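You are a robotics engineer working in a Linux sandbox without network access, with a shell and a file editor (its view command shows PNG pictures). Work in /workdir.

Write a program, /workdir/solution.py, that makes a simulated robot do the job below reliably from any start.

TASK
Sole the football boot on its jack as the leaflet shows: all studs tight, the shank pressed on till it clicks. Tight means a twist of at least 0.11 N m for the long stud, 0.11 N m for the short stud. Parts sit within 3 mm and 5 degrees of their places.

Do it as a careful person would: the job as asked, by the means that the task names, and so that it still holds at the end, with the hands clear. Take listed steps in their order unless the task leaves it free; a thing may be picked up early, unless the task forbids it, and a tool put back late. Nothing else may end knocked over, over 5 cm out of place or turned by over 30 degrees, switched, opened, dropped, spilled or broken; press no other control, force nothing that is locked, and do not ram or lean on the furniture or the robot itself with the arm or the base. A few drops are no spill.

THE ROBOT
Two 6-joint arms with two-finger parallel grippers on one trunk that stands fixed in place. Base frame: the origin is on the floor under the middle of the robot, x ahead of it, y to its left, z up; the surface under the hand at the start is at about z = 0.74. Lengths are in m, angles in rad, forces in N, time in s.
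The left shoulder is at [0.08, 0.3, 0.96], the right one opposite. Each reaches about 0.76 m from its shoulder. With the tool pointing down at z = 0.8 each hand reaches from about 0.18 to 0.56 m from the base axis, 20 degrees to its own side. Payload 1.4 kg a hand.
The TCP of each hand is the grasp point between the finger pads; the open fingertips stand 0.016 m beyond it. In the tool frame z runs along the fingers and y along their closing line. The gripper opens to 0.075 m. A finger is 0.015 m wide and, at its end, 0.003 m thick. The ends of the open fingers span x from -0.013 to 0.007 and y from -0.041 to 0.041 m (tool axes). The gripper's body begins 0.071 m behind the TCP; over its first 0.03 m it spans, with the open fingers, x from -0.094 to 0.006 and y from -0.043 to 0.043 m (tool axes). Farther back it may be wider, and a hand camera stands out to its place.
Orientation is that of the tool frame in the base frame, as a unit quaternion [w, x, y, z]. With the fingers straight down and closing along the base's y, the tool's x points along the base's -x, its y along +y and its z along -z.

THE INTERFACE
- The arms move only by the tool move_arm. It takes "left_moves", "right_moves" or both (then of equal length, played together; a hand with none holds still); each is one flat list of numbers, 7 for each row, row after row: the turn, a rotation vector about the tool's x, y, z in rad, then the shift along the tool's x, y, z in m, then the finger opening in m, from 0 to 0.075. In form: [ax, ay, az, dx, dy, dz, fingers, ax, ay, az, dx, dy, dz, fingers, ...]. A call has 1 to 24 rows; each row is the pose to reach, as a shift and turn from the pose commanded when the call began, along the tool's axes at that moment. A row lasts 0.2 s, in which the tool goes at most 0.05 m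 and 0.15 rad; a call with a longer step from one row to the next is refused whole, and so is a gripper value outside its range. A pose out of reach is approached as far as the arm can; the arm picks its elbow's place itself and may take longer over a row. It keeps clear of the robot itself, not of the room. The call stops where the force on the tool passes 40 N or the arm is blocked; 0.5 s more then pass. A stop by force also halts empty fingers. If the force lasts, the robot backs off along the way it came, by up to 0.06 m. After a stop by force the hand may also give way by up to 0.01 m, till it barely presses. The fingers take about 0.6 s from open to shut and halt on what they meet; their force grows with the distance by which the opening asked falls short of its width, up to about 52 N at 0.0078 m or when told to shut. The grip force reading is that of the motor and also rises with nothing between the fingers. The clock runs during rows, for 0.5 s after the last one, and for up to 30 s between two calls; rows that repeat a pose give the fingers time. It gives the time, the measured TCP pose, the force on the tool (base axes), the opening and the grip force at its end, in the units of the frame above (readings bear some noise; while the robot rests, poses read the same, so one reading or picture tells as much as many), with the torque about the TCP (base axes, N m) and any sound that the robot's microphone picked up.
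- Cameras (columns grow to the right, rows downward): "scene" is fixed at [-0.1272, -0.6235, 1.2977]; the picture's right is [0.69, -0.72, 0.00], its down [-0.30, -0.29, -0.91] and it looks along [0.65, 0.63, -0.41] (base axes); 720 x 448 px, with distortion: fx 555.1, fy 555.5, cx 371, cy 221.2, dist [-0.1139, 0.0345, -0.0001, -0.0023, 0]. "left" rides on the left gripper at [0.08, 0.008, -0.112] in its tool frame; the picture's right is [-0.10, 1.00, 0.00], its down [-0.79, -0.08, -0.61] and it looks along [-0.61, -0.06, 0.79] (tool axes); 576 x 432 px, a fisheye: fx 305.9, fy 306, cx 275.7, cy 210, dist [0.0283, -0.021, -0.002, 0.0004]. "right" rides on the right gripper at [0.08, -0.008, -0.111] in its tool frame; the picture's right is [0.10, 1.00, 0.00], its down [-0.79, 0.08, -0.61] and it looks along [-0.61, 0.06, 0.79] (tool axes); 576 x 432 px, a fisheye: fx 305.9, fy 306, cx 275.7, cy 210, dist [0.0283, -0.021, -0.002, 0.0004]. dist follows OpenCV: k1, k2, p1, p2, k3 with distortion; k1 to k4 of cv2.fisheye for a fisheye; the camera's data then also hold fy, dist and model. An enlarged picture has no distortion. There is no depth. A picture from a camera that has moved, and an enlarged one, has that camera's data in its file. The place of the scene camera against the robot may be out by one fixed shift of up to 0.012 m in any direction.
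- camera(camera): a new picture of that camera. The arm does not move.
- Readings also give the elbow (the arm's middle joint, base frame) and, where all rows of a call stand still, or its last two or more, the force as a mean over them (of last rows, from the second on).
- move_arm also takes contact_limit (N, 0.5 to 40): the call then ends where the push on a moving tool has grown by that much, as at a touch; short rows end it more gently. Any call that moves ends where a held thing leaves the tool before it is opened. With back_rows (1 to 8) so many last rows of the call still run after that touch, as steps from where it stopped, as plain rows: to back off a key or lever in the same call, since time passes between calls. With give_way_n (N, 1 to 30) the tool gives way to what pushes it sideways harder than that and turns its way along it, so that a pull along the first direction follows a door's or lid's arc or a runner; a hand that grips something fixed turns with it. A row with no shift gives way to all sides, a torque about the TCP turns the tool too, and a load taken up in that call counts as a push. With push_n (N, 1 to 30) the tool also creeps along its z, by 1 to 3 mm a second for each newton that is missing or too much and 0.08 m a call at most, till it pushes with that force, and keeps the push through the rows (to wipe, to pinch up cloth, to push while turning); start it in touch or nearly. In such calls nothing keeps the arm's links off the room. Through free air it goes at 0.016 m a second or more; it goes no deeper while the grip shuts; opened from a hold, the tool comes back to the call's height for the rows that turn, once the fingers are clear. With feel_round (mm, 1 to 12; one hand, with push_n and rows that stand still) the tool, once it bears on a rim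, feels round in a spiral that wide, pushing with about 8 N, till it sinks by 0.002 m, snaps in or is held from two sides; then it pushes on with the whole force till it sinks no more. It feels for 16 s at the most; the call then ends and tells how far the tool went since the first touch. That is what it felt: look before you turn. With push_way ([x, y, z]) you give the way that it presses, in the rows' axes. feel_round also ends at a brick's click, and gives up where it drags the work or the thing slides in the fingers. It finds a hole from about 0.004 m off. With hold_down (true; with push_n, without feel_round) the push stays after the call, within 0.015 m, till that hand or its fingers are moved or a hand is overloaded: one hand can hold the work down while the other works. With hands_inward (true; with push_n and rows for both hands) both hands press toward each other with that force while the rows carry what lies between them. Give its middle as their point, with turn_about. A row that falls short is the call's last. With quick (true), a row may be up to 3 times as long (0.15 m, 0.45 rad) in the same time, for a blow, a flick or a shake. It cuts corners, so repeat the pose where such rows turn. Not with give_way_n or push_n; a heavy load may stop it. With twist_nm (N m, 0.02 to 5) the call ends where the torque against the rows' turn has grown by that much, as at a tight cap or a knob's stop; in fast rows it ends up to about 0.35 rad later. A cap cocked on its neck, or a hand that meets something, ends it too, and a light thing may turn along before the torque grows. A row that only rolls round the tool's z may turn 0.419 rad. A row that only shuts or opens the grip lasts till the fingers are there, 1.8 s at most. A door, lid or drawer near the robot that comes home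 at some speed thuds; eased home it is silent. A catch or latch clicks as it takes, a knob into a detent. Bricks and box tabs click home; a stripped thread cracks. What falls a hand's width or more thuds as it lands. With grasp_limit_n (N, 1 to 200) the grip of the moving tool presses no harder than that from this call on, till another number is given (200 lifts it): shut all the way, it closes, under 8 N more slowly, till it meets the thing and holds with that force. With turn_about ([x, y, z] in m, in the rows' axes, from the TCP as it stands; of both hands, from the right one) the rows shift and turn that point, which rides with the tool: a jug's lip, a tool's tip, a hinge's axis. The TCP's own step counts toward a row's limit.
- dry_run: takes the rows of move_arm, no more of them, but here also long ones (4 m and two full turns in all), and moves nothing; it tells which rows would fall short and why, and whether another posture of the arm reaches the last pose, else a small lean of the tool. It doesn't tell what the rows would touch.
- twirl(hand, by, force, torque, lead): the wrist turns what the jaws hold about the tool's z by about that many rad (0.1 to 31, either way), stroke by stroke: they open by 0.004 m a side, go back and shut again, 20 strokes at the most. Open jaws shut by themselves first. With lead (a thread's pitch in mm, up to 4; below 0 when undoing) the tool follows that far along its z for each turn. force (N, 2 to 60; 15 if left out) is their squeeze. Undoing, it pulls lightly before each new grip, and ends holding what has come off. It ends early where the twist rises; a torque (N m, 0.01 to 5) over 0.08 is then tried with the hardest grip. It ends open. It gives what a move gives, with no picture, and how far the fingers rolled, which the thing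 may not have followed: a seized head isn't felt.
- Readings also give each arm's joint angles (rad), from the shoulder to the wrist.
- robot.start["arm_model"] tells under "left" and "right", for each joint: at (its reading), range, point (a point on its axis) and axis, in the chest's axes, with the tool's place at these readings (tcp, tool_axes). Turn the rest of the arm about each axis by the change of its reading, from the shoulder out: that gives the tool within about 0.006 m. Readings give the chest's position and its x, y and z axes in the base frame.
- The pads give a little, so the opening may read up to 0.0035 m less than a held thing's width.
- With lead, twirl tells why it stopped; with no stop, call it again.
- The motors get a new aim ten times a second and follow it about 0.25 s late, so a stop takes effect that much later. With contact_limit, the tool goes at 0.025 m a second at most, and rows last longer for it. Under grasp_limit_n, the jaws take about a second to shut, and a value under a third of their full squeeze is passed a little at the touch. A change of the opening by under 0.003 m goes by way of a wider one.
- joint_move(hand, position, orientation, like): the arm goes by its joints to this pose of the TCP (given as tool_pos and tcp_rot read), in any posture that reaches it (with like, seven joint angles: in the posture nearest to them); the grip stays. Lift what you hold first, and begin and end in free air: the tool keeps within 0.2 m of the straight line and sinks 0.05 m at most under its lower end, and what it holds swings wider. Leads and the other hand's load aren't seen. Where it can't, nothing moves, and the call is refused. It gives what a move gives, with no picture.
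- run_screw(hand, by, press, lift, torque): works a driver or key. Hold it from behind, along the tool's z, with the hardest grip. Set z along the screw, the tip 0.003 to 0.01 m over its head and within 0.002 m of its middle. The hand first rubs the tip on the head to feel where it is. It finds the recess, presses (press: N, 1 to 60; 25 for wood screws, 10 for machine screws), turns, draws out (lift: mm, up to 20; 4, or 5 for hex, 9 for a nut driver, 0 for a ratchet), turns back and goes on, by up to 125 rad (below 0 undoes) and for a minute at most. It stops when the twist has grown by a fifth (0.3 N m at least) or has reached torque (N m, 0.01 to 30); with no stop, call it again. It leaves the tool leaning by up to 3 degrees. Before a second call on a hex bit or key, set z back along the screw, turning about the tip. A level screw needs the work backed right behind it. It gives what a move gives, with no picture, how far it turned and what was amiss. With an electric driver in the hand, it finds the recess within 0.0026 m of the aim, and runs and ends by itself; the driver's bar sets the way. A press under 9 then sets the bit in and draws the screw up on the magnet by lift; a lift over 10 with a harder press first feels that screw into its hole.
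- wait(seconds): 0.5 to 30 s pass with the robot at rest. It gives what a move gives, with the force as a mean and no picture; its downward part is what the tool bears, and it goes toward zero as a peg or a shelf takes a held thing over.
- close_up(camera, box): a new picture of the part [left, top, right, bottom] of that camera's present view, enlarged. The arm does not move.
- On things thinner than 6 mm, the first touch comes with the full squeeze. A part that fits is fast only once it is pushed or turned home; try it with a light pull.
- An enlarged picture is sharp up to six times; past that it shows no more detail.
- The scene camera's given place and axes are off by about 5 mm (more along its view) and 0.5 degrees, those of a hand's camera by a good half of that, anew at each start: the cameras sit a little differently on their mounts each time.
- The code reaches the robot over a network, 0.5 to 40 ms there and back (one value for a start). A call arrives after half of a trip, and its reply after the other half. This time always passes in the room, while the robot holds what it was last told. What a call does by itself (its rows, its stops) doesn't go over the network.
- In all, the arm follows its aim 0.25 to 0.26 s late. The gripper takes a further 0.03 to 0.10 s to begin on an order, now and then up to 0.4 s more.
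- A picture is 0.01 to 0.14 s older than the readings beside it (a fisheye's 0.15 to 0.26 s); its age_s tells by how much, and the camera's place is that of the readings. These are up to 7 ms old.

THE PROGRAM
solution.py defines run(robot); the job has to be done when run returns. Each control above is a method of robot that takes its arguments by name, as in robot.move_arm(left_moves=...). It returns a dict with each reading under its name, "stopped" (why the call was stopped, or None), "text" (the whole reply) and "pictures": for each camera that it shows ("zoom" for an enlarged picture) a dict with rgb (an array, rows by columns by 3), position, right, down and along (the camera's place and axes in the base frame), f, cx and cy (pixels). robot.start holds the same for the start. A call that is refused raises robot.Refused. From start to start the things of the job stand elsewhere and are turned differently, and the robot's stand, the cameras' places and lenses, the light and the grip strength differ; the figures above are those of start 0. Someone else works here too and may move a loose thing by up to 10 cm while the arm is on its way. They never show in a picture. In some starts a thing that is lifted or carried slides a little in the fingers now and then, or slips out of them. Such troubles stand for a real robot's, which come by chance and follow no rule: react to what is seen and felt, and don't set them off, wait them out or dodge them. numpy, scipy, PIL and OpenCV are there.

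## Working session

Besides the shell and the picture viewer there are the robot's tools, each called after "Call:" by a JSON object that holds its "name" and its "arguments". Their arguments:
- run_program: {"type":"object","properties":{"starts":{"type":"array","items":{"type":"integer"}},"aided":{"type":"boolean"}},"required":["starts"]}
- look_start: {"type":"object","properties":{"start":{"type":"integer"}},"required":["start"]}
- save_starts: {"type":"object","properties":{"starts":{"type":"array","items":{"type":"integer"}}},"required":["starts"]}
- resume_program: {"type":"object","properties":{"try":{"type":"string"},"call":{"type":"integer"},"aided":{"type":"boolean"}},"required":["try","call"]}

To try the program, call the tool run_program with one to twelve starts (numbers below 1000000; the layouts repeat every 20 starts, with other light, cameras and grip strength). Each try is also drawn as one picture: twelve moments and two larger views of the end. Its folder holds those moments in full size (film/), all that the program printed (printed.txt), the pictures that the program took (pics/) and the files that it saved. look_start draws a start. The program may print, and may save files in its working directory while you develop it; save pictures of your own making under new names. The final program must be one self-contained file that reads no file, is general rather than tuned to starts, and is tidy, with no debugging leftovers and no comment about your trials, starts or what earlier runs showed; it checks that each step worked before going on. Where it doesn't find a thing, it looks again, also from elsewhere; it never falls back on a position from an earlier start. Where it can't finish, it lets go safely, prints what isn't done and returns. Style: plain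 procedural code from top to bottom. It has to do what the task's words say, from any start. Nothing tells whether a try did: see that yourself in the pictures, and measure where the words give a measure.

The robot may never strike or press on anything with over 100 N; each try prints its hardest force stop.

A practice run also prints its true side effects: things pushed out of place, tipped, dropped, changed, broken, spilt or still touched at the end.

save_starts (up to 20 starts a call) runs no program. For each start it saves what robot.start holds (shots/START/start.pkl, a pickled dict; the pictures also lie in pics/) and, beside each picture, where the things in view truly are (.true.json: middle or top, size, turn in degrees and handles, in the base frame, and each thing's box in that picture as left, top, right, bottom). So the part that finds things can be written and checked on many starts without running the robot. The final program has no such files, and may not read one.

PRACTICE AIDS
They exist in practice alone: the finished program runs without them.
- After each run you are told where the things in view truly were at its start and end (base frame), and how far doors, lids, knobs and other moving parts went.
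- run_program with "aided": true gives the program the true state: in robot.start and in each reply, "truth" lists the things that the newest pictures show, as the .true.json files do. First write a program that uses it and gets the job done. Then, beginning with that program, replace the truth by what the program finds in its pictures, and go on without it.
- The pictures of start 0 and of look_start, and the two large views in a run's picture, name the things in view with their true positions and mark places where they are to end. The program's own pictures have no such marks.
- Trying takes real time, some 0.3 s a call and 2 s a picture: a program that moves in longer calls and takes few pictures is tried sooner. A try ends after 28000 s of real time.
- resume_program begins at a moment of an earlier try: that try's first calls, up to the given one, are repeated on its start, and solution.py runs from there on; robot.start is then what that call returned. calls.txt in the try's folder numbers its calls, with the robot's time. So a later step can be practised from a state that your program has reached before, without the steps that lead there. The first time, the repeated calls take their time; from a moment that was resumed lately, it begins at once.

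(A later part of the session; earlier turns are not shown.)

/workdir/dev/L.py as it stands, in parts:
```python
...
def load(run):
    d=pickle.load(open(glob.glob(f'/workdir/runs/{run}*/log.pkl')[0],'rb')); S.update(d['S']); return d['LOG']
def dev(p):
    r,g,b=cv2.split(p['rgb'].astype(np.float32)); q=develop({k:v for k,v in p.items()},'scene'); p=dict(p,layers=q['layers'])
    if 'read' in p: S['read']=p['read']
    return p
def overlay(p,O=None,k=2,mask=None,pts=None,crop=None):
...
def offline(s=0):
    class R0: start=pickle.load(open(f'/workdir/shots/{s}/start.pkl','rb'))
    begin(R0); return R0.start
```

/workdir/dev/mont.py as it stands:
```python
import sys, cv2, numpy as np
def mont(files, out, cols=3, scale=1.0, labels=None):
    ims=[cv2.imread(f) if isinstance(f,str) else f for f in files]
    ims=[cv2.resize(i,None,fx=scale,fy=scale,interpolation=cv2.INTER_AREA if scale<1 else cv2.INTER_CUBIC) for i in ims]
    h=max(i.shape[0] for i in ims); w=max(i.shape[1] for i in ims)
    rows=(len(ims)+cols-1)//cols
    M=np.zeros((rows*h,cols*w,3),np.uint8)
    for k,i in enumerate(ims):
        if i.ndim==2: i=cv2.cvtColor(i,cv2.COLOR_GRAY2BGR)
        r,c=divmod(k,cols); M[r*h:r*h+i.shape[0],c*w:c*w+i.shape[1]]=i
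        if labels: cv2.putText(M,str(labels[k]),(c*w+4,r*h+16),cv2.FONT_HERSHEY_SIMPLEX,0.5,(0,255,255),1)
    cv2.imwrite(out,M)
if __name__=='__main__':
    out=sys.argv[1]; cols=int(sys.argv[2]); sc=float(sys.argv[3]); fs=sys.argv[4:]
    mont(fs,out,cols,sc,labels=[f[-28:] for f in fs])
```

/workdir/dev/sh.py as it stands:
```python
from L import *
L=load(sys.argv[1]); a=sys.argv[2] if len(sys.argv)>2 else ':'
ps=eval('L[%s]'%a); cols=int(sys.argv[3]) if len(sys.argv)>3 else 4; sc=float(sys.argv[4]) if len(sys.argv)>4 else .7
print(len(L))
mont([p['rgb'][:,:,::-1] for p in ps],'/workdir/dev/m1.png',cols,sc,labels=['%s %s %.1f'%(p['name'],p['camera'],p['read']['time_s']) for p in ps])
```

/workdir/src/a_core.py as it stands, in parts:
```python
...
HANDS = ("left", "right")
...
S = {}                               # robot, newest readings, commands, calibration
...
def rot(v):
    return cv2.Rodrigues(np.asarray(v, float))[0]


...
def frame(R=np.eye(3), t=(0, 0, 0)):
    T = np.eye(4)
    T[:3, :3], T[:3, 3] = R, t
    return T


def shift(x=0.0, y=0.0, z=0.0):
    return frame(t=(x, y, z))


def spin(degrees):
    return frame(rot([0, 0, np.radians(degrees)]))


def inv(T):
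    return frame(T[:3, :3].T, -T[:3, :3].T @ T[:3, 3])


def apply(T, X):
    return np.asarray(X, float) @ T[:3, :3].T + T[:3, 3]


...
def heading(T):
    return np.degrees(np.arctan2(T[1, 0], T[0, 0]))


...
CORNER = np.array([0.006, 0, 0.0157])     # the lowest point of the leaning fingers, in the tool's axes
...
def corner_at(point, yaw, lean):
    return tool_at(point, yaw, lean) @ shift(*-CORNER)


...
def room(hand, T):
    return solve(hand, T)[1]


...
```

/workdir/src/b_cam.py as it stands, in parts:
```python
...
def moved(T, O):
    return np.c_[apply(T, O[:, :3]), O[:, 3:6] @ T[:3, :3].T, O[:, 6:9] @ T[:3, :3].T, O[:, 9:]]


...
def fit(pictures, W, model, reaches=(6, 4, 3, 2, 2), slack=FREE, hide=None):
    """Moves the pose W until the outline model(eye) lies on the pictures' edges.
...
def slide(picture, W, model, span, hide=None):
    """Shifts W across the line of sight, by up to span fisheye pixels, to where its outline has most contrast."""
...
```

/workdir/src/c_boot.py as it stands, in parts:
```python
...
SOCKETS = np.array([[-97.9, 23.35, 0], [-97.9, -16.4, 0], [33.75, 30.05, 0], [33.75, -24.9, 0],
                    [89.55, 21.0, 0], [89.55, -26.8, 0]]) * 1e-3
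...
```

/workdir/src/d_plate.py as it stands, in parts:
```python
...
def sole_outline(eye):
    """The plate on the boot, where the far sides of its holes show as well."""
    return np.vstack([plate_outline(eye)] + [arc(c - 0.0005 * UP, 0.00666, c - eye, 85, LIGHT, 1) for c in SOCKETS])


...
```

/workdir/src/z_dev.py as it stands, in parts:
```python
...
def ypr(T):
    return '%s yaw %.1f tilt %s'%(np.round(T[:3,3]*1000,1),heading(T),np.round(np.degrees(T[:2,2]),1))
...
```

Call:
{"name": "resume_program", "arguments": {"try": "020_start0", "call": 167}}

```text
start 0: the program ran to its end; ended at 227 s after 73 calls; force stops 0; side effects: fb plate is still touched; picture: runs/021_start0/film.png
truly, at the start (base frame, m): sole plate middle [0.556, 0.372, 0.761], turned 24.0 degrees; long stud middle [0.414, -0.147, 0.76], turned -93.0 degrees; long stud middle [0.461, -0.2, 0.76], turned -93.0 degrees; short stud middle [0.417, -0.097, 0.758], turned -93.0 degrees; short stud middle [0.411, -0.197, 0.758], turned -93.0 degrees; short stud middle [0.467, -0.1, 0.758], turned -93.0 degrees; short stud middle [0.464, -0.15, 0.758], turned -93.0 degrees; shank middle [0.595, -0.109, 0.744], turned -58.0 degrees; stud holder middle [0.439, -0.149, 0.747], turned -93.0 degrees; plate rest middle [0.552, 0.373, 0.747], turned 24.0 degrees; football boot middle [0.538, 0.087, 0.833], turned -90.0 degrees; leaflet middle [0.788, -0.168, 0.873], turned -91.0 degrees
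truly, at the end (base frame, m): sole plate middle [0.537, 0.087, 0.909], turned -91.0 degrees; long stud middle [0.413, -0.149, 0.76], turned -93.0 degrees; long stud middle [0.461, -0.201, 0.76], turned -92.0 degrees; short stud middle [0.508, -0.003, 0.916], turned 41.0 degrees; short stud middle [0.411, -0.199, 0.758], turned -92.0 degrees; short stud middle [0.466, -0.101, 0.758], turned -93.0 degrees; short stud middle [0.463, -0.151, 0.758], turned -93.0 degrees; shank middle [0.595, -0.109, 0.744], turned -58.0 degrees; football boot middle [0.537, 0.086, 0.833], turned -91.0 degrees; stud holder middle [0.438, -0.15, 0.747], turned -93.0 degrees; leaflet middle [0.788, -0.168, 0.873], turned -91.0 degrees; plate rest middle [0.552, 0.373, 0.747], turned 24.0 degrees
yaw 165.6 tilt [-0.  -0.2]
r t=208.5 err [12.4  0.9 11.1] lag [  7  17  -9  58 -20  13] F [0.9, -0.5, 1.0] T [-0.07, -0.03, 0.03] w 0.0142 51.7
  track right sole_outline [530.7  89.6 901. ] yaw -88.9 tilt [1.4 2.3] 0.48 [0.1 0.4 0.3 2.4 2.8 2.5]
 t=208.5 stud [7.9 7.5 5.3] yaw 74.7 tilt [-1.  -0.2] tip [ 7.98  7.55 -0.71]
r t=209.9 err [ 4.7 -0.4  7.6] lag [  3  17 -10  25  -8  10] F [-0.2, -0.3, -1.2] T [0.01, -0.08, -0.01] w 0.0344 0.1
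  track right sole_outline [532.4  90.  900.8] yaw -89.0 tilt [2.2 2.3] 0.54 [0.1 0.4 0.3 2.3 2.5 2.4]
  hand [ 9.3 -2.3  1.6] yaw 75.1 tilt [-1.6  0.9]
7 [ -1.   8.  -1.  20. -18.   3.] [-10.   7.  -6.   3.  39.   9.]
r t=213.3 err [-0.9  0.9  2.2] lag [ -3  13 -16  13  -4  -5] F [-2.9, -1.7, -1.0] T [-0.02, -0.04, -0.01] w 0.0344 0.1
  track right sole_outline [538.2  87.4 900. ] yaw -89.4 tilt [0.5 2.3] 0.49 [0.9 0.2 0.3 2.7 1.4 1.6]
  hand [-0.7 -0.7  5.1] yaw 164.8 tilt [-0.  -0.2]
r t=217.1 err [ 9.7  5.5 12.5] lag [ 3 16  3 45 -3 -1] F [-2.3, -3.5, 0.2] T [0.01, 0.04, 0.04] w 0.0001 39.1
  track right sole_outline [533.9  89.  901.2] yaw -89.2 tilt [1.9 2.4] 0.49 [0.1 0.4 0.3 2.3 2.8 2.5]
 t=217.1 stud [-4.1  3.7  8.8] yaw 74.9 tilt [ 1.4 -0.9] tip [-4.29  3.82  2.82]
r t=218.5 err [12.5 18.6 14.2] lag [-2 18 -5 94 29 -8] F [0.3, -0.2, 0.5] T [0.08, -0.04, 0.05] w 0.0335 0.0
  track right sole_outline [532.4  86.3 902.4] yaw -88.9 tilt [0.7 2.5] 0.47 [0.1 0.4 0.4 2.5 2.7 2.6]
  hand [-21.1   8.3  10.4] yaw 75.6 tilt [ 4.5 -0.6]
8 [ -0.   7.  -1.  20. -16.   5.] [-16.  -8.  -9. -53.  45.   3.]
r t=221.9 err [-1.2  0.1  0.8] lag [ -3  12 -18  12  -7  -5] F [-1.4, -0.1, -0.2] T [-0.01, -0.04, 0.0] w 0.0342 0.1
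  track right sole_outline [538.7  89.2 899.5] yaw -89.4 tilt [0.1 2.2] 0.5 [0.7 0.2 0.2 2.8 1.2 1.5]
  hand [ 2.4 -0.7  4.5] yaw 164.9 tilt [-0.3  0.4]
r t=225.6 err [14.4  8.8 11.3] lag [ 5 11  2 73  1  0] F [0.9, -1.2, -0.1] T [0.0, -0.05, 0.04] w 0.0143 52.2
  track right sole_outline [532.3  89.2 899.8] yaw -88.5 tilt [0.1 2.2] 0.48 [0.1 0.5 0.4 2.7 3.1 2.5]
 t=225.6 stud [7.9 3.4 6.3] yaw 73.9 tilt [-1.1  0.6] tip [8.01 3.39 0.33]
r t=227.1 err [6.2 3.9 7.1] lag [ 2 13 -5 37 -1  4] F [1.1, -0.7, 0.6] T [0.1, -0.01, 0.01] w 0.0344 0.2
  track right sole_outline [535.   89.5 900.9] yaw -88.8 tilt [0.2 2.3] 0.42 [0.1 0.5 0.4 3.2 3.1 3. ]
  hand [13.2 -7.3  0.6] yaw 74.3 tilt [-2.7  2.3]
9 [  0.   9.  -1.  23. -21.   6.] [-11.   1.  -7. -18.  18.  12.]
== checkpoint ten call 240 t 227.1 real 300
real time 300
```

```bash
cd /workdir; python dev/sh.py 021 3::4 4; cat runs/021*/printed.txt | cut -c1-200 | grep -v track 
```

```text
41
y0 -10.49728350195255
r t=138.6 err [ 0.9 -0.2 12.3] lag [-1 22  1  0 -6 12] F [-1.0, -0.6, 0.9] T [-0.06, 0.02, 0.03] w 0.034 0.1
r t=141.9 err [-0.8  0.9  3.2] lag [ -3  16 -18  15  -4  -6] F [-3.1, -0.4, -0.8] T [0.02, 0.0, 0.0] w 0.034 0.1
  hand [ 5.8 -1.6  1.4] yaw 163.7 tilt [-1.   0.7]
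r t=144.2 err [-0.4  0.4  2.5] lag [ -1  18 -25  22  -2  -7] F [-3.1, -0.9, -1.1] T [0.0, 0.0, 0.0] w 0.034 0.1
  hand [ 1.1 -0.   4.3] yaw 164.9 tilt [-0.   0.1]
r t=147.9 err [ 4.1 -2.7  7.7] lag [  5  21 -18  26 -10  15] F [-1.5, -2.9, 0.6] T [-0.03, 0.07, 0.07] w 0.0149 51.8
 t=147.9 stud [6.7 5.  5. ] yaw 73.6 tilt [ 0.4 -2.2] tip [ 6.65  5.21 -0.95]
r t=149.4 err [ 1.9 -2.8  3. ] lag [  4  13 -15  14  -5  10] F [-1.4, -2.1, -0.7] T [0.02, -0.04, 0.03] w 0.0342 0.5
  hand [ 6.9  2.9 -0.1] yaw 73.6 tilt [ 0.3 -1.4]
0 [  1.   7.  -2.  18. -12.  24.] [-3.  9. -2. 21.  8. 18.]
r t=152.7 err [-1.6  1.7  2.1] lag [-4  5 -2  0  1 -1] F [3.8, 1.6, 0.7] T [-0.02, 0.04, 0.04] w 0.0342 0.0
  hand [ 0.8 -0.9  4. ] yaw 165.7 tilt [-0.3  0.6]
r t=156.7 err [ 5.3 -7.   3.7] lag [ 12  16 -22  24 -12  17] F [-5.6, -7.6, 0.3] T [0.02, -0.06, 0.07] w 0.0146 52.1
 t=156.7 stud [7.6 6.6 4.5] yaw 75.0 tilt [-0.4 -0.8] tip [ 7.67  6.66 -1.51]
r t=158.2 err [ 2.8 -3.8  3.1] lag [  5   7  -5   7 -10  13] F [-2.0, -1.6, -1.6] T [-0.06, -0.01, 0.0] w 0.0339 0.0
  hand [4.1 3.4 3. ] yaw 75.4 tilt [-0.5 -0.4]
1 [  2.   7.  -1.  21. -19.  16.] [-6. 11. -1. 26. 13. 12.]
r t=161.5 err [-1.  -0.2  1.8] lag [ -1  12 -16   9  -3  -2] F [-2.2, -1.1, -0.2] T [-0.01, -0.02, -0.01] w 0.0339 0.1
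  hand [1.  2.  4.8] yaw 165.6 tilt [-0.  -0.1]
r t=165.3 err [ 6.9 -9.9  3.7] lag [ 15  18 -27  29 -21  20] F [-0.8, -4.3, -0.5] T [-0.07, 0.03, 0.06] w 0.0142 51.8
 t=165.3 stud [7.8 6.3 5.2] yaw 74.5 tilt [-0.7 -0.6] tip [ 7.84  6.37 -0.77]
r t=166.8 err [ 3.1 -2.4  3. ] lag [  3  13 -19  23 -13   4] F [-0.5, -0.7, -0.3] T [-0.01, -0.01, 0.01] w 0.0344 0.0
  hand [-0.5  1.8  4.1] yaw 74.9 tilt [ 0.4 -0.8]
2 [  1.   8.  -1.  21. -18.   9.] [-7. 11. -0. 21. 23. 14.]
r t=170.1 err [-1.4  0.6  1.4] lag [ -4  15 -22  17  -8  -8] F [-2.7, -1.1, -0.5] T [0.0, 0.0, -0.02] w 0.0344 0.1
  hand [2.6 0.7 4. ] yaw 165.8 tilt [-0.1 -1.1]
r t=174.1 err [2.6 2.2 5.4] lag [  2  23 -28  39   7   9] F [-2.0, -2.9, -0.6] T [0.04, -0.05, 0.04] w 0.0 36.9
 t=174.1 stud [-5.4 -0.5  7.1] yaw 75.9 tilt [ 1.4 -0.1] tip [-5.55 -0.47  1.1 ]
r t=175.5 err [ 6.7 16.2  6.6] lag [ -5   8  -6  68  30 -13] F [0.4, 1.9, 0.4] T [0.11, -0.04, 0.02] w 0.0339 0.1
  hand [-22.8   3.    8.5] yaw 76.2 tilt [ 4.5 -0.8]
3 [ 0. 10. -0. 22. -5. -2.] [ -9.  -5.  -2. -34.  33.   0.]
r t=178.9 err [-13.    5.8   5.8] lag [-12  21 -16 -17  27 -18] F [-5.9, -0.2, 1.0] T [0.03, 0.01, -0.07] w 0.0339 0.0
  hand [ -9.5 -15.2   7.8] yaw 166.2 tilt [1.1 2. ]
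r t=182.7 err [ 8.9 14.8  8.5] lag [ -2  18 -17  82  26  -2] F [-0.5, -1.5, -1.4] T [0.04, -0.04, 0.07] w 0.0001 40.2
 t=182.7 stud [-5.   0.7  8.9] yaw 74.3 tilt [ 1.4 -1.3] tip [-5.17  0.86  2.95]
r t=184.1 err [11.7 29.8  9.7] lag [-13   2   6 110  45 -21] F [1.7, 2.5, -0.8] T [0.1, -0.01, 0.02] w 0.0334 0.1
  hand [-22.1   5.   10.6] yaw 74.5 tilt [ 4.3 -2.1]
4 [ 11.   3.  -2.   7. -30. -16.] [-12. -21.  -5. -87.  56.   6.]
r t=187.5 err [-1.2 -1.  -0.7] lag [ 1  3 -8  0  1 -1] F [-3.3, -1.9, -0.8] T [-0.03, 0.01, -0.04] w 0.0342 0.1
  hand [6.2 8.6 0.6] yaw 162.1 tilt [-0.9 -0.1]
r t=191.3 err [10.7 18.9  3.3] lag [ -8   6 -16 100  23  -1] F [0.1, 0.7, -0.8] T [-0.15, 0.0, 0.01] w 0.016 51.8
 t=191.3 stud [6.8 3.2 0.7] yaw 75.3 tilt [-1.7  0.8] tip [ 7.    3.15 -5.25]
r t=192.7 err [ 6.6 13.   3.2] lag [ -8   9 -15  68  12  -4] F [-0.7, 0.0, 0.1] T [0.09, -0.02, 0.01] w 0.0339 0.6
  hand [13.2 -2.4  0.2] yaw 75.3 tilt [-3.1  0.6]
5 [  5.   7.   1.  18. -26.  19.] [-10. -11.  -2. -50.  50.   2.]
r t=196.0 err [-1.6  1.2  2.6] lag [-3 10 -8  4  0 -2] F [-3.0, -1.1, 0.2] T [-0.03, -0.04, -0.05] w 0.034 0.1
  hand [-1.2  3.5  7.1] yaw 165.7 tilt [-0.1 -0.6]
r t=199.9 err [11.5 11.2 14.7] lag [-1 17  5 65  7  1] F [3.8, 2.6, 1.9] T [0.05, 0.0, 0.06] w 0.0002 40.3
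 t=199.9 stud [ 6.9  6.5 15. ] yaw 74.7 tilt [-0.5 -0.9] tip [7.   6.57 8.97]
r t=201.3 err [ 7.2  2.5 13. ] lag [ 3 19  4 29 -7  4] F [-0.7, -0.9, 1.5] T [0.02, -0.09, -0.04] w 0.0339 0.3
  hand [16.7  1.5 13.4] yaw 74.1 tilt [-2.7  0. ]
6 [  2.   6.  -1.  20. -20.  11.] [-12.   0.  -8. -16.  51.  11.]
r t=204.7 err [-0.1  0.5  2. ] lag [ -1  10 -12  11  -1  -1] F [3.3, 3.0, 0.0] T [-0.03, -0.05, -0.04] w 0.0339 0.0
  hand [1.8 4.  5.4] yaw 165.6 tilt [-0.  -0.2]
r t=208.5 err [12.4  0.9 11.1] lag [  7  17  -9  58 -20  13] F [0.9, -0.5, 1.0] T [-0.07, -0.03, 0.03] w 0.0142 51.7
 t=208.5 stud [7.9 7.5 5.3] yaw 74.7 tilt [-1.  -0.2] tip [ 7.98  7.55 -0.71]
r t=209.9 err [ 4.7 -0.4  7.6] lag [  3  17 -10  25  -8  10] F [-0.2, -0.3, -1.2] T [0.01, -0.08, -0.01] w 0.0344 0.1
  hand [ 9.3 -2.3  1.6] yaw 75.1 tilt [-1.6  0.9]
7 [ -1.   8.  -1.  20. -18.   3.] [-10.   7.  -6.   3.  39.   9.]
r t=213.3 err [-0.9  0.9  2.2] lag [ -3  13 -16  13  -4  -5] F [-2.9, -1.7, -1.0] T [-0.02, -0.04, -0.01] w 0.0344 0.1
  hand [-0.7 -0.7  5.1] yaw 164.8 tilt [-0.  -0.2]
r t=217.1 err [ 9.7  5.5 12.5] lag [ 3 16  3 45 -3 -1] F [-2.3, -3.5, 0.2] T [0.01, 0.04, 0.04] w 0.0001 39.1
 t=217.1 stud [-4.1  3.7  8.8] yaw 74.9 tilt [ 1.4 -0.9] tip [-4.29  3.82  2.82]
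r t=218.5 err [12.5 18.6 14.2] lag [-2 18 -5 94 29 -8] F [0.3, -0.2, 0.5] T [0.08, -0.04, 0.05] w 0.0335 0.0
  hand [-21.1   8.3  10.4] yaw 75.6 tilt [ 4.5 -0.6]
8 [ -0.   7.  -1.  20. -16.   5.] [-16.  -8.  -9. -53.  45.   3.]
r t=221.9 err [-1.2  0.1  0.8] lag [ -3  12 -18  12  -7  -5] F [-1.4, -0.1, -0.2] T [-0.01, -0.04, 0.0] w 0.0342 0.1
  hand [ 2.4 -0.7  4.5] yaw 164.9 tilt [-0.3  0.4]
r t=225.6 err [14.4  8.8 11.3] lag [ 5 11  2 73  1  0] F [0.9, -1.2, -0.1] T [0.0, -0.05, 0.04] w 0.0143 52.2
 t=225.6 stud [7.9 3.4 6.3] yaw 73.9 tilt [-1.1  0.6] tip [8.01 3.39 0.33]
r t=227.1 err [6.2 3.9 7.1] lag [ 2 13 -5 37 -1  4] F [1.1, -0.7, 0.6] T [0.1, -0.01, 0.01] w 0.0344 0.2
  hand [13.2 -7.3  0.6] yaw 74.3 tilt [-2.7  2.3]
9 [  0.   9.  -1.  23. -21.   6.] [-11.   1.  -7. -18.  18.  12.]
== checkpoint ten call 240 t 227.1 real 300
real time 300
```

View /workdir/dev/m1.png

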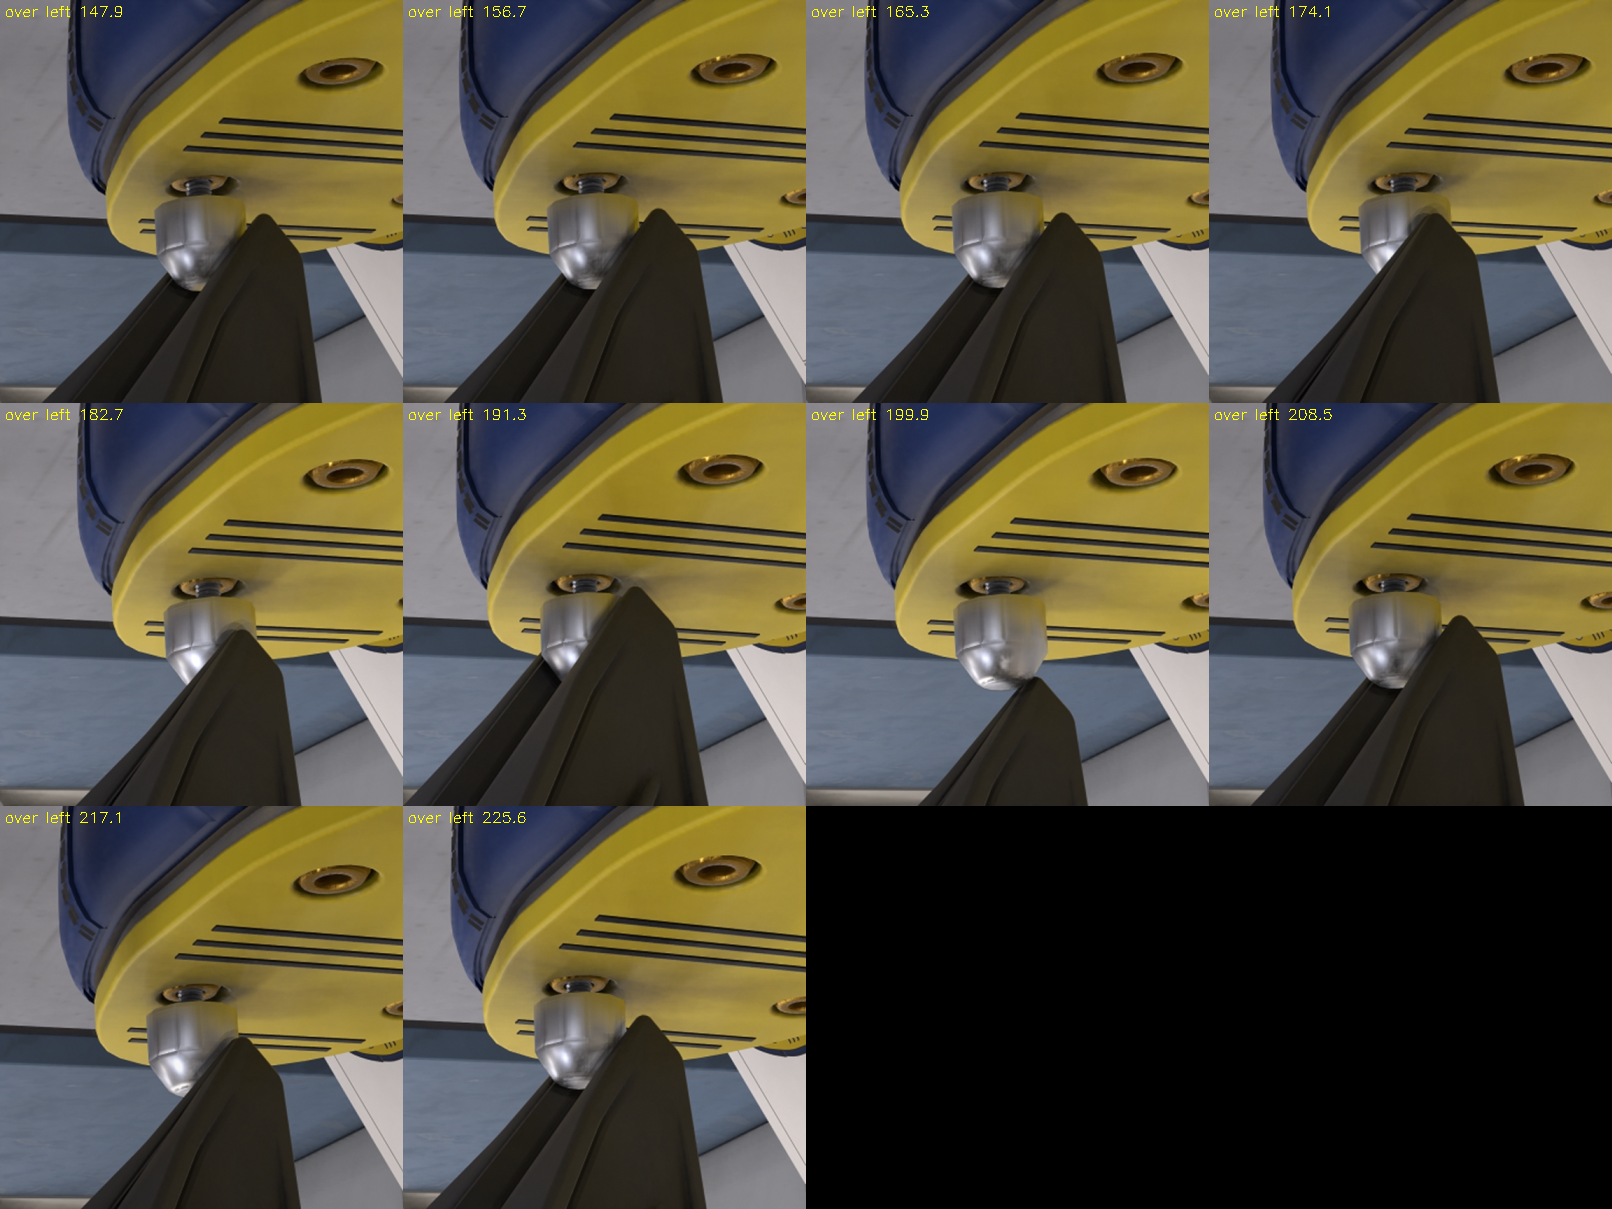

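```bash
cd /workdir; grep track runs/021*/printed.txt | head -12 | cut -c1-130; cat > dev/h8.py <<'E'
from L import *
load('020'); W20=S['W'].copy()
L=load('021'); G=S['G']; ims=[]
WA=shift(.5372,.0845,.8984)@frame(rot(np.radians([-2.2,.6,0])))@spin(-88.8)
for p in L[:14]:
    if p['camera']!='right': continue
    p=dev(p); y=heading(p['tool']@G)
    W,sh,_=fit([p],slide(p,W20 if y<30 else WA,sole_outline,10,hand_mask),sole_outline,(8,6,4,3,2,2),(.006,.006,.006,.02,.02,.02),hand_mask)
    X=inv(W@shift(*SOCKETS[5]))@p['tool']; c=apply(X,CORNER); yy=heading(X@G)
    print(p['read']['time_s'],ypr(W),round(sh,2),'corner fwd/left/up',np.round(apply(spin(-yy),c)*1000,1),'w',p['width'])
    ims.append(overlay(p,moved(W,sole_outline(apply(inv(W),p['T'][:3,3]))),k=1))
mont(ims[:8],'/workdir/dev/m1.png',4,.7)
E
python dev/h8.py
```

```text
  track right sole_outline [538.4  86.6 900.3] yaw -88.5 tilt [0.5 2.3] 0.48 [0.8 0.2 0.2 2.5 1.2 1.7]
  track right sole_outline [538.6  87.3 900.4] yaw -88.4 tilt [0.5 2.2] 0.47 [0.8 0.2 0.2 2.4 1.3 1.7]
  track right sole_outline [534.6  88.9 900.1] yaw -88.1 tilt [2.  2.5] 0.51 [0.1 0.4 0.3 2.4 3.  2.6]
  track right sole_outline [534.5  89.4 900.3] yaw -88.0 tilt [2.1 2.5] 0.52 [0.1 0.5 0.3 2.4 2.5 2.6]
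  track right sole_outline [538.4  89.1 900.7] yaw -88.6 tilt [0.4 2.2] 0.48 [0.8 0.2 0.3 2.5 1.3 1.5]
  track right sole_outline [533.   90.1 900.5] yaw -88.8 tilt [2.  2.3] 0.53 [0.1 0.4 0.3 2.3 2.8 2.5]
  track right sole_outline [533.6  89.8 900.7] yaw -88.9 tilt [2.1 2.4] 0.46 [0.1 0.4 0.3 2.4 2.6 2.4]
  track right sole_outline [538.2  87.7 900.4] yaw -89.3 tilt [0.5 2.2] 0.47 [0.8 0.2 0.3 2.7 1.4 1.7]
  track right sole_outline [532.6  90.1 901.2] yaw -88.9 tilt [1.8 2.2] 0.47 [0.1 0.4 0.3 2.4 3.  2.5]
  track right sole_outline [533.4  89.6 901.1] yaw -89.0 tilt [2.2 2.4] 0.45 [0.1 0.5 0.3 2.5 2.7 2.8]
  track right sole_outline [539.1  90.3 899.9] yaw -90.2 tilt [1.5 2.3] 0.32 [1.1 0.2 0.3 3.7 1.4 2.2]
  track right sole_outline [534.1  89.3 901.5] yaw -89.1 tilt [2.  2.5] 0.51 [0.1 0.4 0.3 2.3 2.7 2.6]
141.9 [539.   82.1 900.2] yaw -87.9 tilt [0.7 1.8] 0.83 corner fwd/left/up [2.4 2.2 2.2] w 0.034
144.2 [539.1  82.2 900.5] yaw -87.9 tilt [0.7 1.8] 0.86 corner fwd/left/up [8. 2. 5.] w 0.034
147.9 [536.5  82.  898.4] yaw -88.0 tilt [1.7 3.5] 0.9 corner fwd/left/up [7.1 0.1 5.6] w 0.0149
149.4 [536.9  82.5 898.6] yaw -88.0 tilt [1.7 3.5] 0.85 corner fwd/left/up [ 4.7 -0.7  0.6] w 0.0342
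152.7 [539.   83.9 900.8] yaw -88.2 tilt [0.6 1.7] 0.85 corner fwd/left/up [8.3 2.8 4.6] w 0.0342
156.7 [534.8  83.2 898.5] yaw -88.7 tilt [1.8 3.5] 0.92 corner fwd/left/up [ 8.9 -0.5  4.9] w 0.0146
158.2 [535.6  82.8 898.9] yaw -88.7 tilt [1.7 3.5] 0.87 corner fwd/left/up [4.7 2.1 3.6] w 0.0339
161.5 [538.7  82.6 900.4] yaw -88.9 tilt [0.7 1.8] 0.86 corner fwd/left/up [ 8.6 -0.1  5.5] w 0.0339
165.3 [534.3  83.2 899.3] yaw -88.7 tilt [1.5 3.4] 0.87 corner fwd/left/up [ 8.6 -0.7  5.7] w 0.0142
166.8 [535.7  82.5 899.1] yaw -88.8 tilt [1.7 3.5] 0.84 corner fwd/left/up [1.4 6.1 4.9] w 0.0344
170.1 [539.   82.6 900.2] yaw -89.0 tilt [0.6 1.8] 0.86 corner fwd/left/up [9.4 2.2 5.2] w 0.0344
```

View /workdir/dev/m1.png

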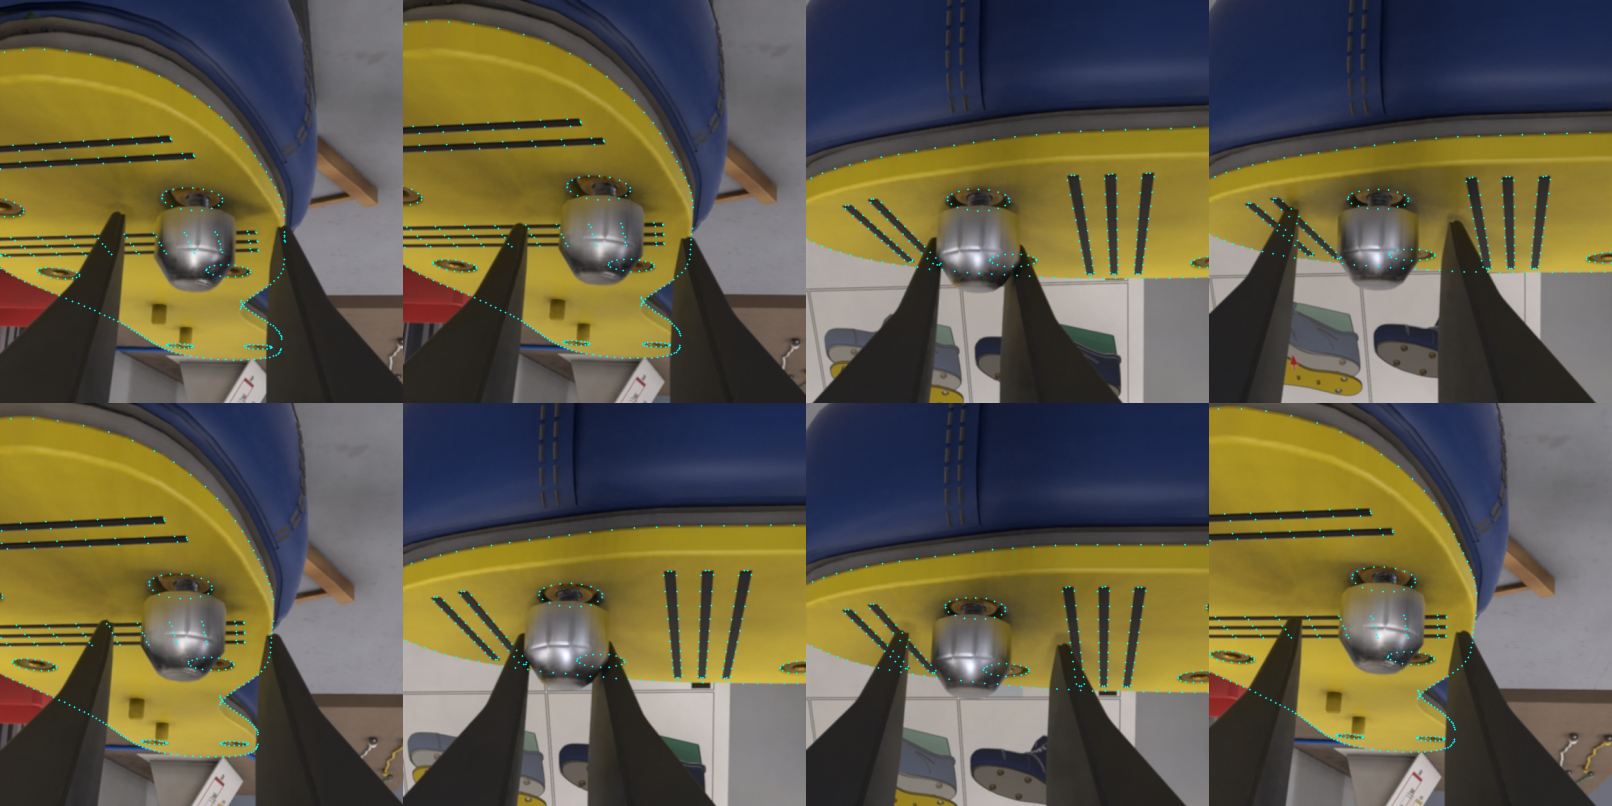

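```bash
cd /workdir; cat > dev/k1.py <<'E'
from L import *
import json
def best(hand,P,lean,yaws):
    r=[room(hand,corner_at(P,y,lean)) for y in yaws]; ok=[y for y,a in zip(yaws,r) if a>0.08]
    return '%s(%.2f)'%((int(min(ok)),int(max(ok))) if ok else '-',max(r))
print([np.round(offline(s)['chest position'],3).tolist() for s in range(20)])
offline(0); W=shift(.538,.087,.908)@spin(-90)
for hand in HANDS:
  for k in range(6):
    print(hand,k,*['L%d %s'%(l,best(hand,apply(W,SOCKETS[k])+[0,0,.012],l,np.arange(-120,121,5))) for l in (20,25,30,35,40,45,50,55)])
for s in range(20):
    offline(s); th=[t for c in('left','right','scene') for t in json.load(open(f'/workdir/shots/{s}/pics/000_{c}.true.json'))['things']]
    P=sorted({tuple(t['centre']) for t in th if t['name']=='long stud'})
    for p in P: print(s,p,*['L%d %s'%(l,best('left',np.r_[p[:2],.756],l,np.arange(-100,1,5))) for l in (30,40,50,60)])
E
python dev/k1.py
```

```text
[[-0.0, -0.0, 0.96], [0.0, 0.0, 0.96], [0.0, -0.0, 0.96], [0.0, 0.0, 0.96], [0.0, 0.0, 0.96], [0.0, 0.0, 0.96], [0.0, -0.0, 0.96], [-0.0, -0.0, 0.96], [-0.0, -0.0, 0.96], [0.0, 0.0, 0.96], [0.0, -0.0, 0.96], [-0.0, -0.0, 0.96], [0.0, 0.0, 0.96], [-0.0, -0.0, 0.96], [-0.0, -0.0, 0.96], [0.0, -0.0, 0.96], [0.0, -0.0, 0.96], [-0.0, -0.0, 0.96], [-0.0, 0.0, 0.96], [-0.0, 0.0, 0.96]]
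left 0 L20 (-55, 30)(0.34) L25 (-70, 45)(0.56) L30 (-75, 50)(0.75) L35 (-80, 55)(0.92) L40 (-85, 55)(1.09) L45 (-85, 60)(1.25) L50 (-85, 60)(1.29) L55 (-85, 60)(1.19)
left 1 L20 (-90, 60)(0.51) L25 (-90, 65)(0.68) L30 (-90, 65)(0.84) L35 (-90, 65)(1.00) L40 (-90, 65)(1.15) L45 (-90, 65)(1.24) L50 (-90, 65)(1.14) L55 (-90, 60)(1.06)
left 2 L20 -(-0.23) L25 -(-0.17) L30 (-50, 0)(0.32) L35 (-70, 15)(0.63) L40 (-75, 25)(0.84) L45 (-80, 30)(1.02) L50 (-85, 35)(1.17) L55 (-90, 35)(1.30)
left 3 L20 (-65, 10)(0.31) L25 (-85, 30)(0.56) L30 (-90, 35)(0.74) L35 (-95, 40)(0.92) L40 (-100, 40)(1.09) L45 (-100, 40)(1.25) L50 (-100, 45)(1.30) L55 (-100, 45)(1.20)
left 4 L20 -(-0.29) L25 -(-0.25) L30 -(-0.08) L35 (-60, -5)(0.41) L40 (-75, 10)(0.68) L45 (-80, 20)(0.89) L50 (-85, 25)(1.05) L55 (-90, 25)(1.20)
left 5 L20 -(-0.16) L25 (-60, -10)(0.26) L30 (-80, 10)(0.59) L35 (-90, 20)(0.81) L40 (-95, 25)(1.00) L45 (-100, 30)(1.15) L50 (-100, 30)(1.29) L55 (-100, 35)(1.31)
right 0 L20 -(-0.51) L25 -(-0.51) L30 -(-0.50) L35 -(-0.48) L40 -(-0.47) L45 -(-0.45) L50 -(-0.24) L55 -(-0.02)
right 1 L20 -(-0.46) L25 -(-0.46) L30 -(-0.44) L35 -(-0.42) L40 -(-0.40) L45 -(-0.09) L50 (40, 55)(0.14) L55 (20, 75)(0.51)
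right 2 L20 -(-0.37) L25 -(-0.35) L30 -(-0.32) L35 -(-0.14) L40 (20, 50)(0.23) L45 (0, 65)(0.58) L50 (-5, 75)(0.79) L55 (-15, 85)(0.97)
right 3 L20 -(-0.26) L25 -(-0.22) L30 (35, 45)(0.10) L35 (0, 75)(0.52) L40 (-10, 85)(0.76) L45 (-15, 90)(0.95) L50 (-20, 95)(1.11) L55 (-20, 100)(1.25)
right 4 L20 -(-0.28) L25 -(-0.24) L30 -(-0.05) L35 (0, 60)(0.45) L40 (-10, 75)(0.71) L45 (-20, 80)(0.91) L50 (-25, 85)(1.07) L55 (-30, 90)(1.21)
right 5 L20 -(-0.14) L25 (5, 60)(0.31) L30 (-15, 80)(0.62) L35 (-25, 90)(0.84) L40 (-30, 95)(1.01) L45 (-30, 100)(1.17) L50 (-35, 100)(1.31) L55 (-35, 100)(1.29)
0 (0.414, -0.147, 0.76) L30 (-100, 0)(0.77) L40 (-100, 0)(1.10) L50 (-100, 0)(1.19) L60 (-100, 0)(1.03)
0 (0.461, -0.2, 0.76) L30 -(-0.24) L40 (-80, -25)(0.46) L50 (-95, -5)(0.86) L60 (-100, 0)(1.00)
1 (0.485, -0.196, 0.76) L30 -(-0.36) L40 (-65, -35)(0.26) L50 (-90, -10)(0.75) L60 (-100, 0)(0.96)
1 (0.537, -0.244, 0.76) L30 -(-0.56) L40 -(-0.54) L50 -(-0.04) L60 (-60, -35)(0.25)
2 (0.432, -0.207, 0.76) L30 -(-0.03) L40 (-90, -15)(0.61) L50 (-100, -5)(0.96) L60 (-100, 0)(1.04)
2 (0.481, -0.257, 0.76) L30 -(-0.51) L40 -(-0.30) L50 -(0.08) L60 (-85, -20)(0.62)
3 (0.397, -0.163, 0.76) L30 (-100, 0)(0.74) L40 (-100, 0)(1.08) L50 (-100, 0)(1.18) L60 (-100, 0)(1.04)
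3 (0.45, -0.21, 0.76) L30 -(-0.25) L40 (-80, -25)(0.45) L50 (-100, -5)(0.85) L60 (-100, 0)(0.99)
4 (0.387, -0.209, 0.76) L30 (-85, -30)(0.36) L40 (-100, -5)(0.84) L50 (-100, 0)(1.09) L60 (-100, 0)(1.07)
4 (0.456, -0.223, 0.76) L30 -(-0.42) L40 (-65, -40)(0.19) L50 (-90, -15)(0.72) L60 (-100, -5)(0.95)
5 (0.453, -0.208, 0.76) L30 -(-0.25) L40 (-80, -25)(0.44) L50 (-95, -5)(0.85) L60 (-100, 0)(0.99)
5 (0.506, -0.254, 0.76) L30 -(-0.54) L40 -(-0.39) L50 -(-0.03) L60 (-75, -30)(0.46)
6 (0.451, -0.153, 0.76) L30 (-85, -15)(0.46) L40 (-100, 0)(0.89) L50 (-100, 0)(1.11) L60 (-100, 0)(1.08)
6 (0.472, -0.221, 0.76) L30 -(-0.44) L40 -(-0.02) L50 (-85, -15)(0.64) L60 (-95, -5)(0.92)
7 (0.445, -0.18, 0.76) L30 (-60, -45)(0.13) L40 (-95, -5)(0.75) L50 (-100, 0)(1.05) L60 (-100, 0)(1.06)
7 (0.466, -0.248, 0.76) L30 -(-0.48) L40 -(-0.23) L50 (-75, -30)(0.42) L60 (-90, -15)(0.78)
8 (0.449, -0.215, 0.76) L30 -(-0.27) L40 (-80, -30)(0.40) L50 (-95, -10)(0.82) L60 (-100, 0)(0.98)
8 (0.475, -0.28, 0.76) L30 -(-0.54) L40 -(-0.41) L50 -(-0.03) L60 (-75, -35)(0.43)
9 (0.446, -0.205, 0.76) L30 -(-0.08) L40 (-85, -20)(0.53) L50 (-100, -5)(0.90) L60 (-100, 0)(1.01)
9 (0.502, -0.248, 0.76) L30 -(-0.52) L40 -(-0.34) L50 -(-0.07) L60 (-80, -25)(0.55)
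10 (0.484, -0.163, 0.76) L30 -(-0.03) L40 (-85, -10)(0.62) L50 (-100, 0)(0.96) L60 (-100, 0)(1.04)
10 (0.521, -0.223, 0.76) L30 -(-0.51) L40 -(-0.30) L50 (-50, -45)(0.12) L60 (-80, -15)(0.63)
11 (0.409, -0.172, 0.76) L30 (-100, -10)(0.60) L40 (-100, 0)(0.98) L50 (-100, 0)(1.14) L60 (-100, 0)(1.07)
11 (0.469, -0.21, 0.76) L30 -(-0.39) L40 (-65, -35)(0.25) L50 (-90, -10)(0.75) L60 (-100, 0)(0.96)
12 (0.345, -0.089, 0.76) L30 (-100, 0)(1.32) L40 (-100, 0)(1.17) L50 (-100, 0)(1.03) L60 (-100, 0)(0.88)
12 (0.388, -0.145, 0.76) L30 (-100, 0)(0.91) L40 (-100, 0)(1.19) L50 (-100, 0)(1.23) L60 (-100, 0)(1.00)
13 (0.471, -0.217, 0.76) L30 -(-0.44) L40 -(0.03) L50 (-90, -15)(0.68) L60 (-100, -5)(0.93)
13 (0.5, -0.282, 0.76) L30 -(-0.57) L40 -(-0.55) L50 -(-0.07) L60 -(0.07)
14 (0.372, -0.098, 0.76) L30 (-100, 0)(1.24) L40 (-100, 0)(1.25) L50 (-100, 0)(1.10) L60 (-100, 0)(0.92)
14 (0.42, -0.15, 0.76) L30 (-100, 0)(0.71) L40 (-100, 0)(1.06) L50 (-100, 0)(1.17) L60 (-100, 0)(1.04)
15 (0.396, -0.204, 0.76) L30 (-85, -30)(0.35) L40 (-100, -5)(0.83) L50 (-100, 0)(1.08) L60 (-100, 0)(1.08)
15 (0.438, -0.262, 0.76) L30 -(-0.47) L40 -(-0.03) L50 (-85, -30)(0.49) L60 (-95, -15)(0.82)
16 (0.447, -0.168, 0.76) L30 (-75, -25)(0.32) L40 (-100, 0)(0.82) L50 (-100, 0)(1.08) L60 (-100, 0)(1.07)
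16 (0.493, -0.221, 0.76) L30 -(-0.47) L40 -(-0.03) L50 (-75, -25)(0.49) L60 (-90, -10)(0.82)
17 (0.369, -0.096, 0.76) L30 (-100, 0)(1.26) L40 (-100, 0)(1.25) L50 (-100, 0)(1.10) L60 (-100, 0)(0.91)
17 (0.414, -0.151, 0.76) L30 (-100, 0)(0.74) L40 (-100, 0)(1.08) L50 (-100, 0)(1.18) L60 (-100, 0)(1.03)
18 (0.453, -0.229, 0.76) L30 -(-0.43) L40 (-55, -50)(0.10) L50 (-90, -15)(0.69) L60 (-100, -5)(0.94)
18 (0.518, -0.257, 0.76) L30 -(-0.56) L40 -(-0.54) L50 -(-0.05) L60 (-65, -35)(0.30)
19 (0.345, -0.049, 0.76) L30 (-100, 0)(1.22) L40 (-100, 0)(1.07) L50 (-100, 0)(0.92) L60 (-100, 0)(0.80)
19 (0.395, -0.1, 0.76) L30 (-100, 0)(1.14) L40 (-100, 0)(1.29) L50 (-100, 0)(1.15) L60 (-100, 0)(0.96)
```

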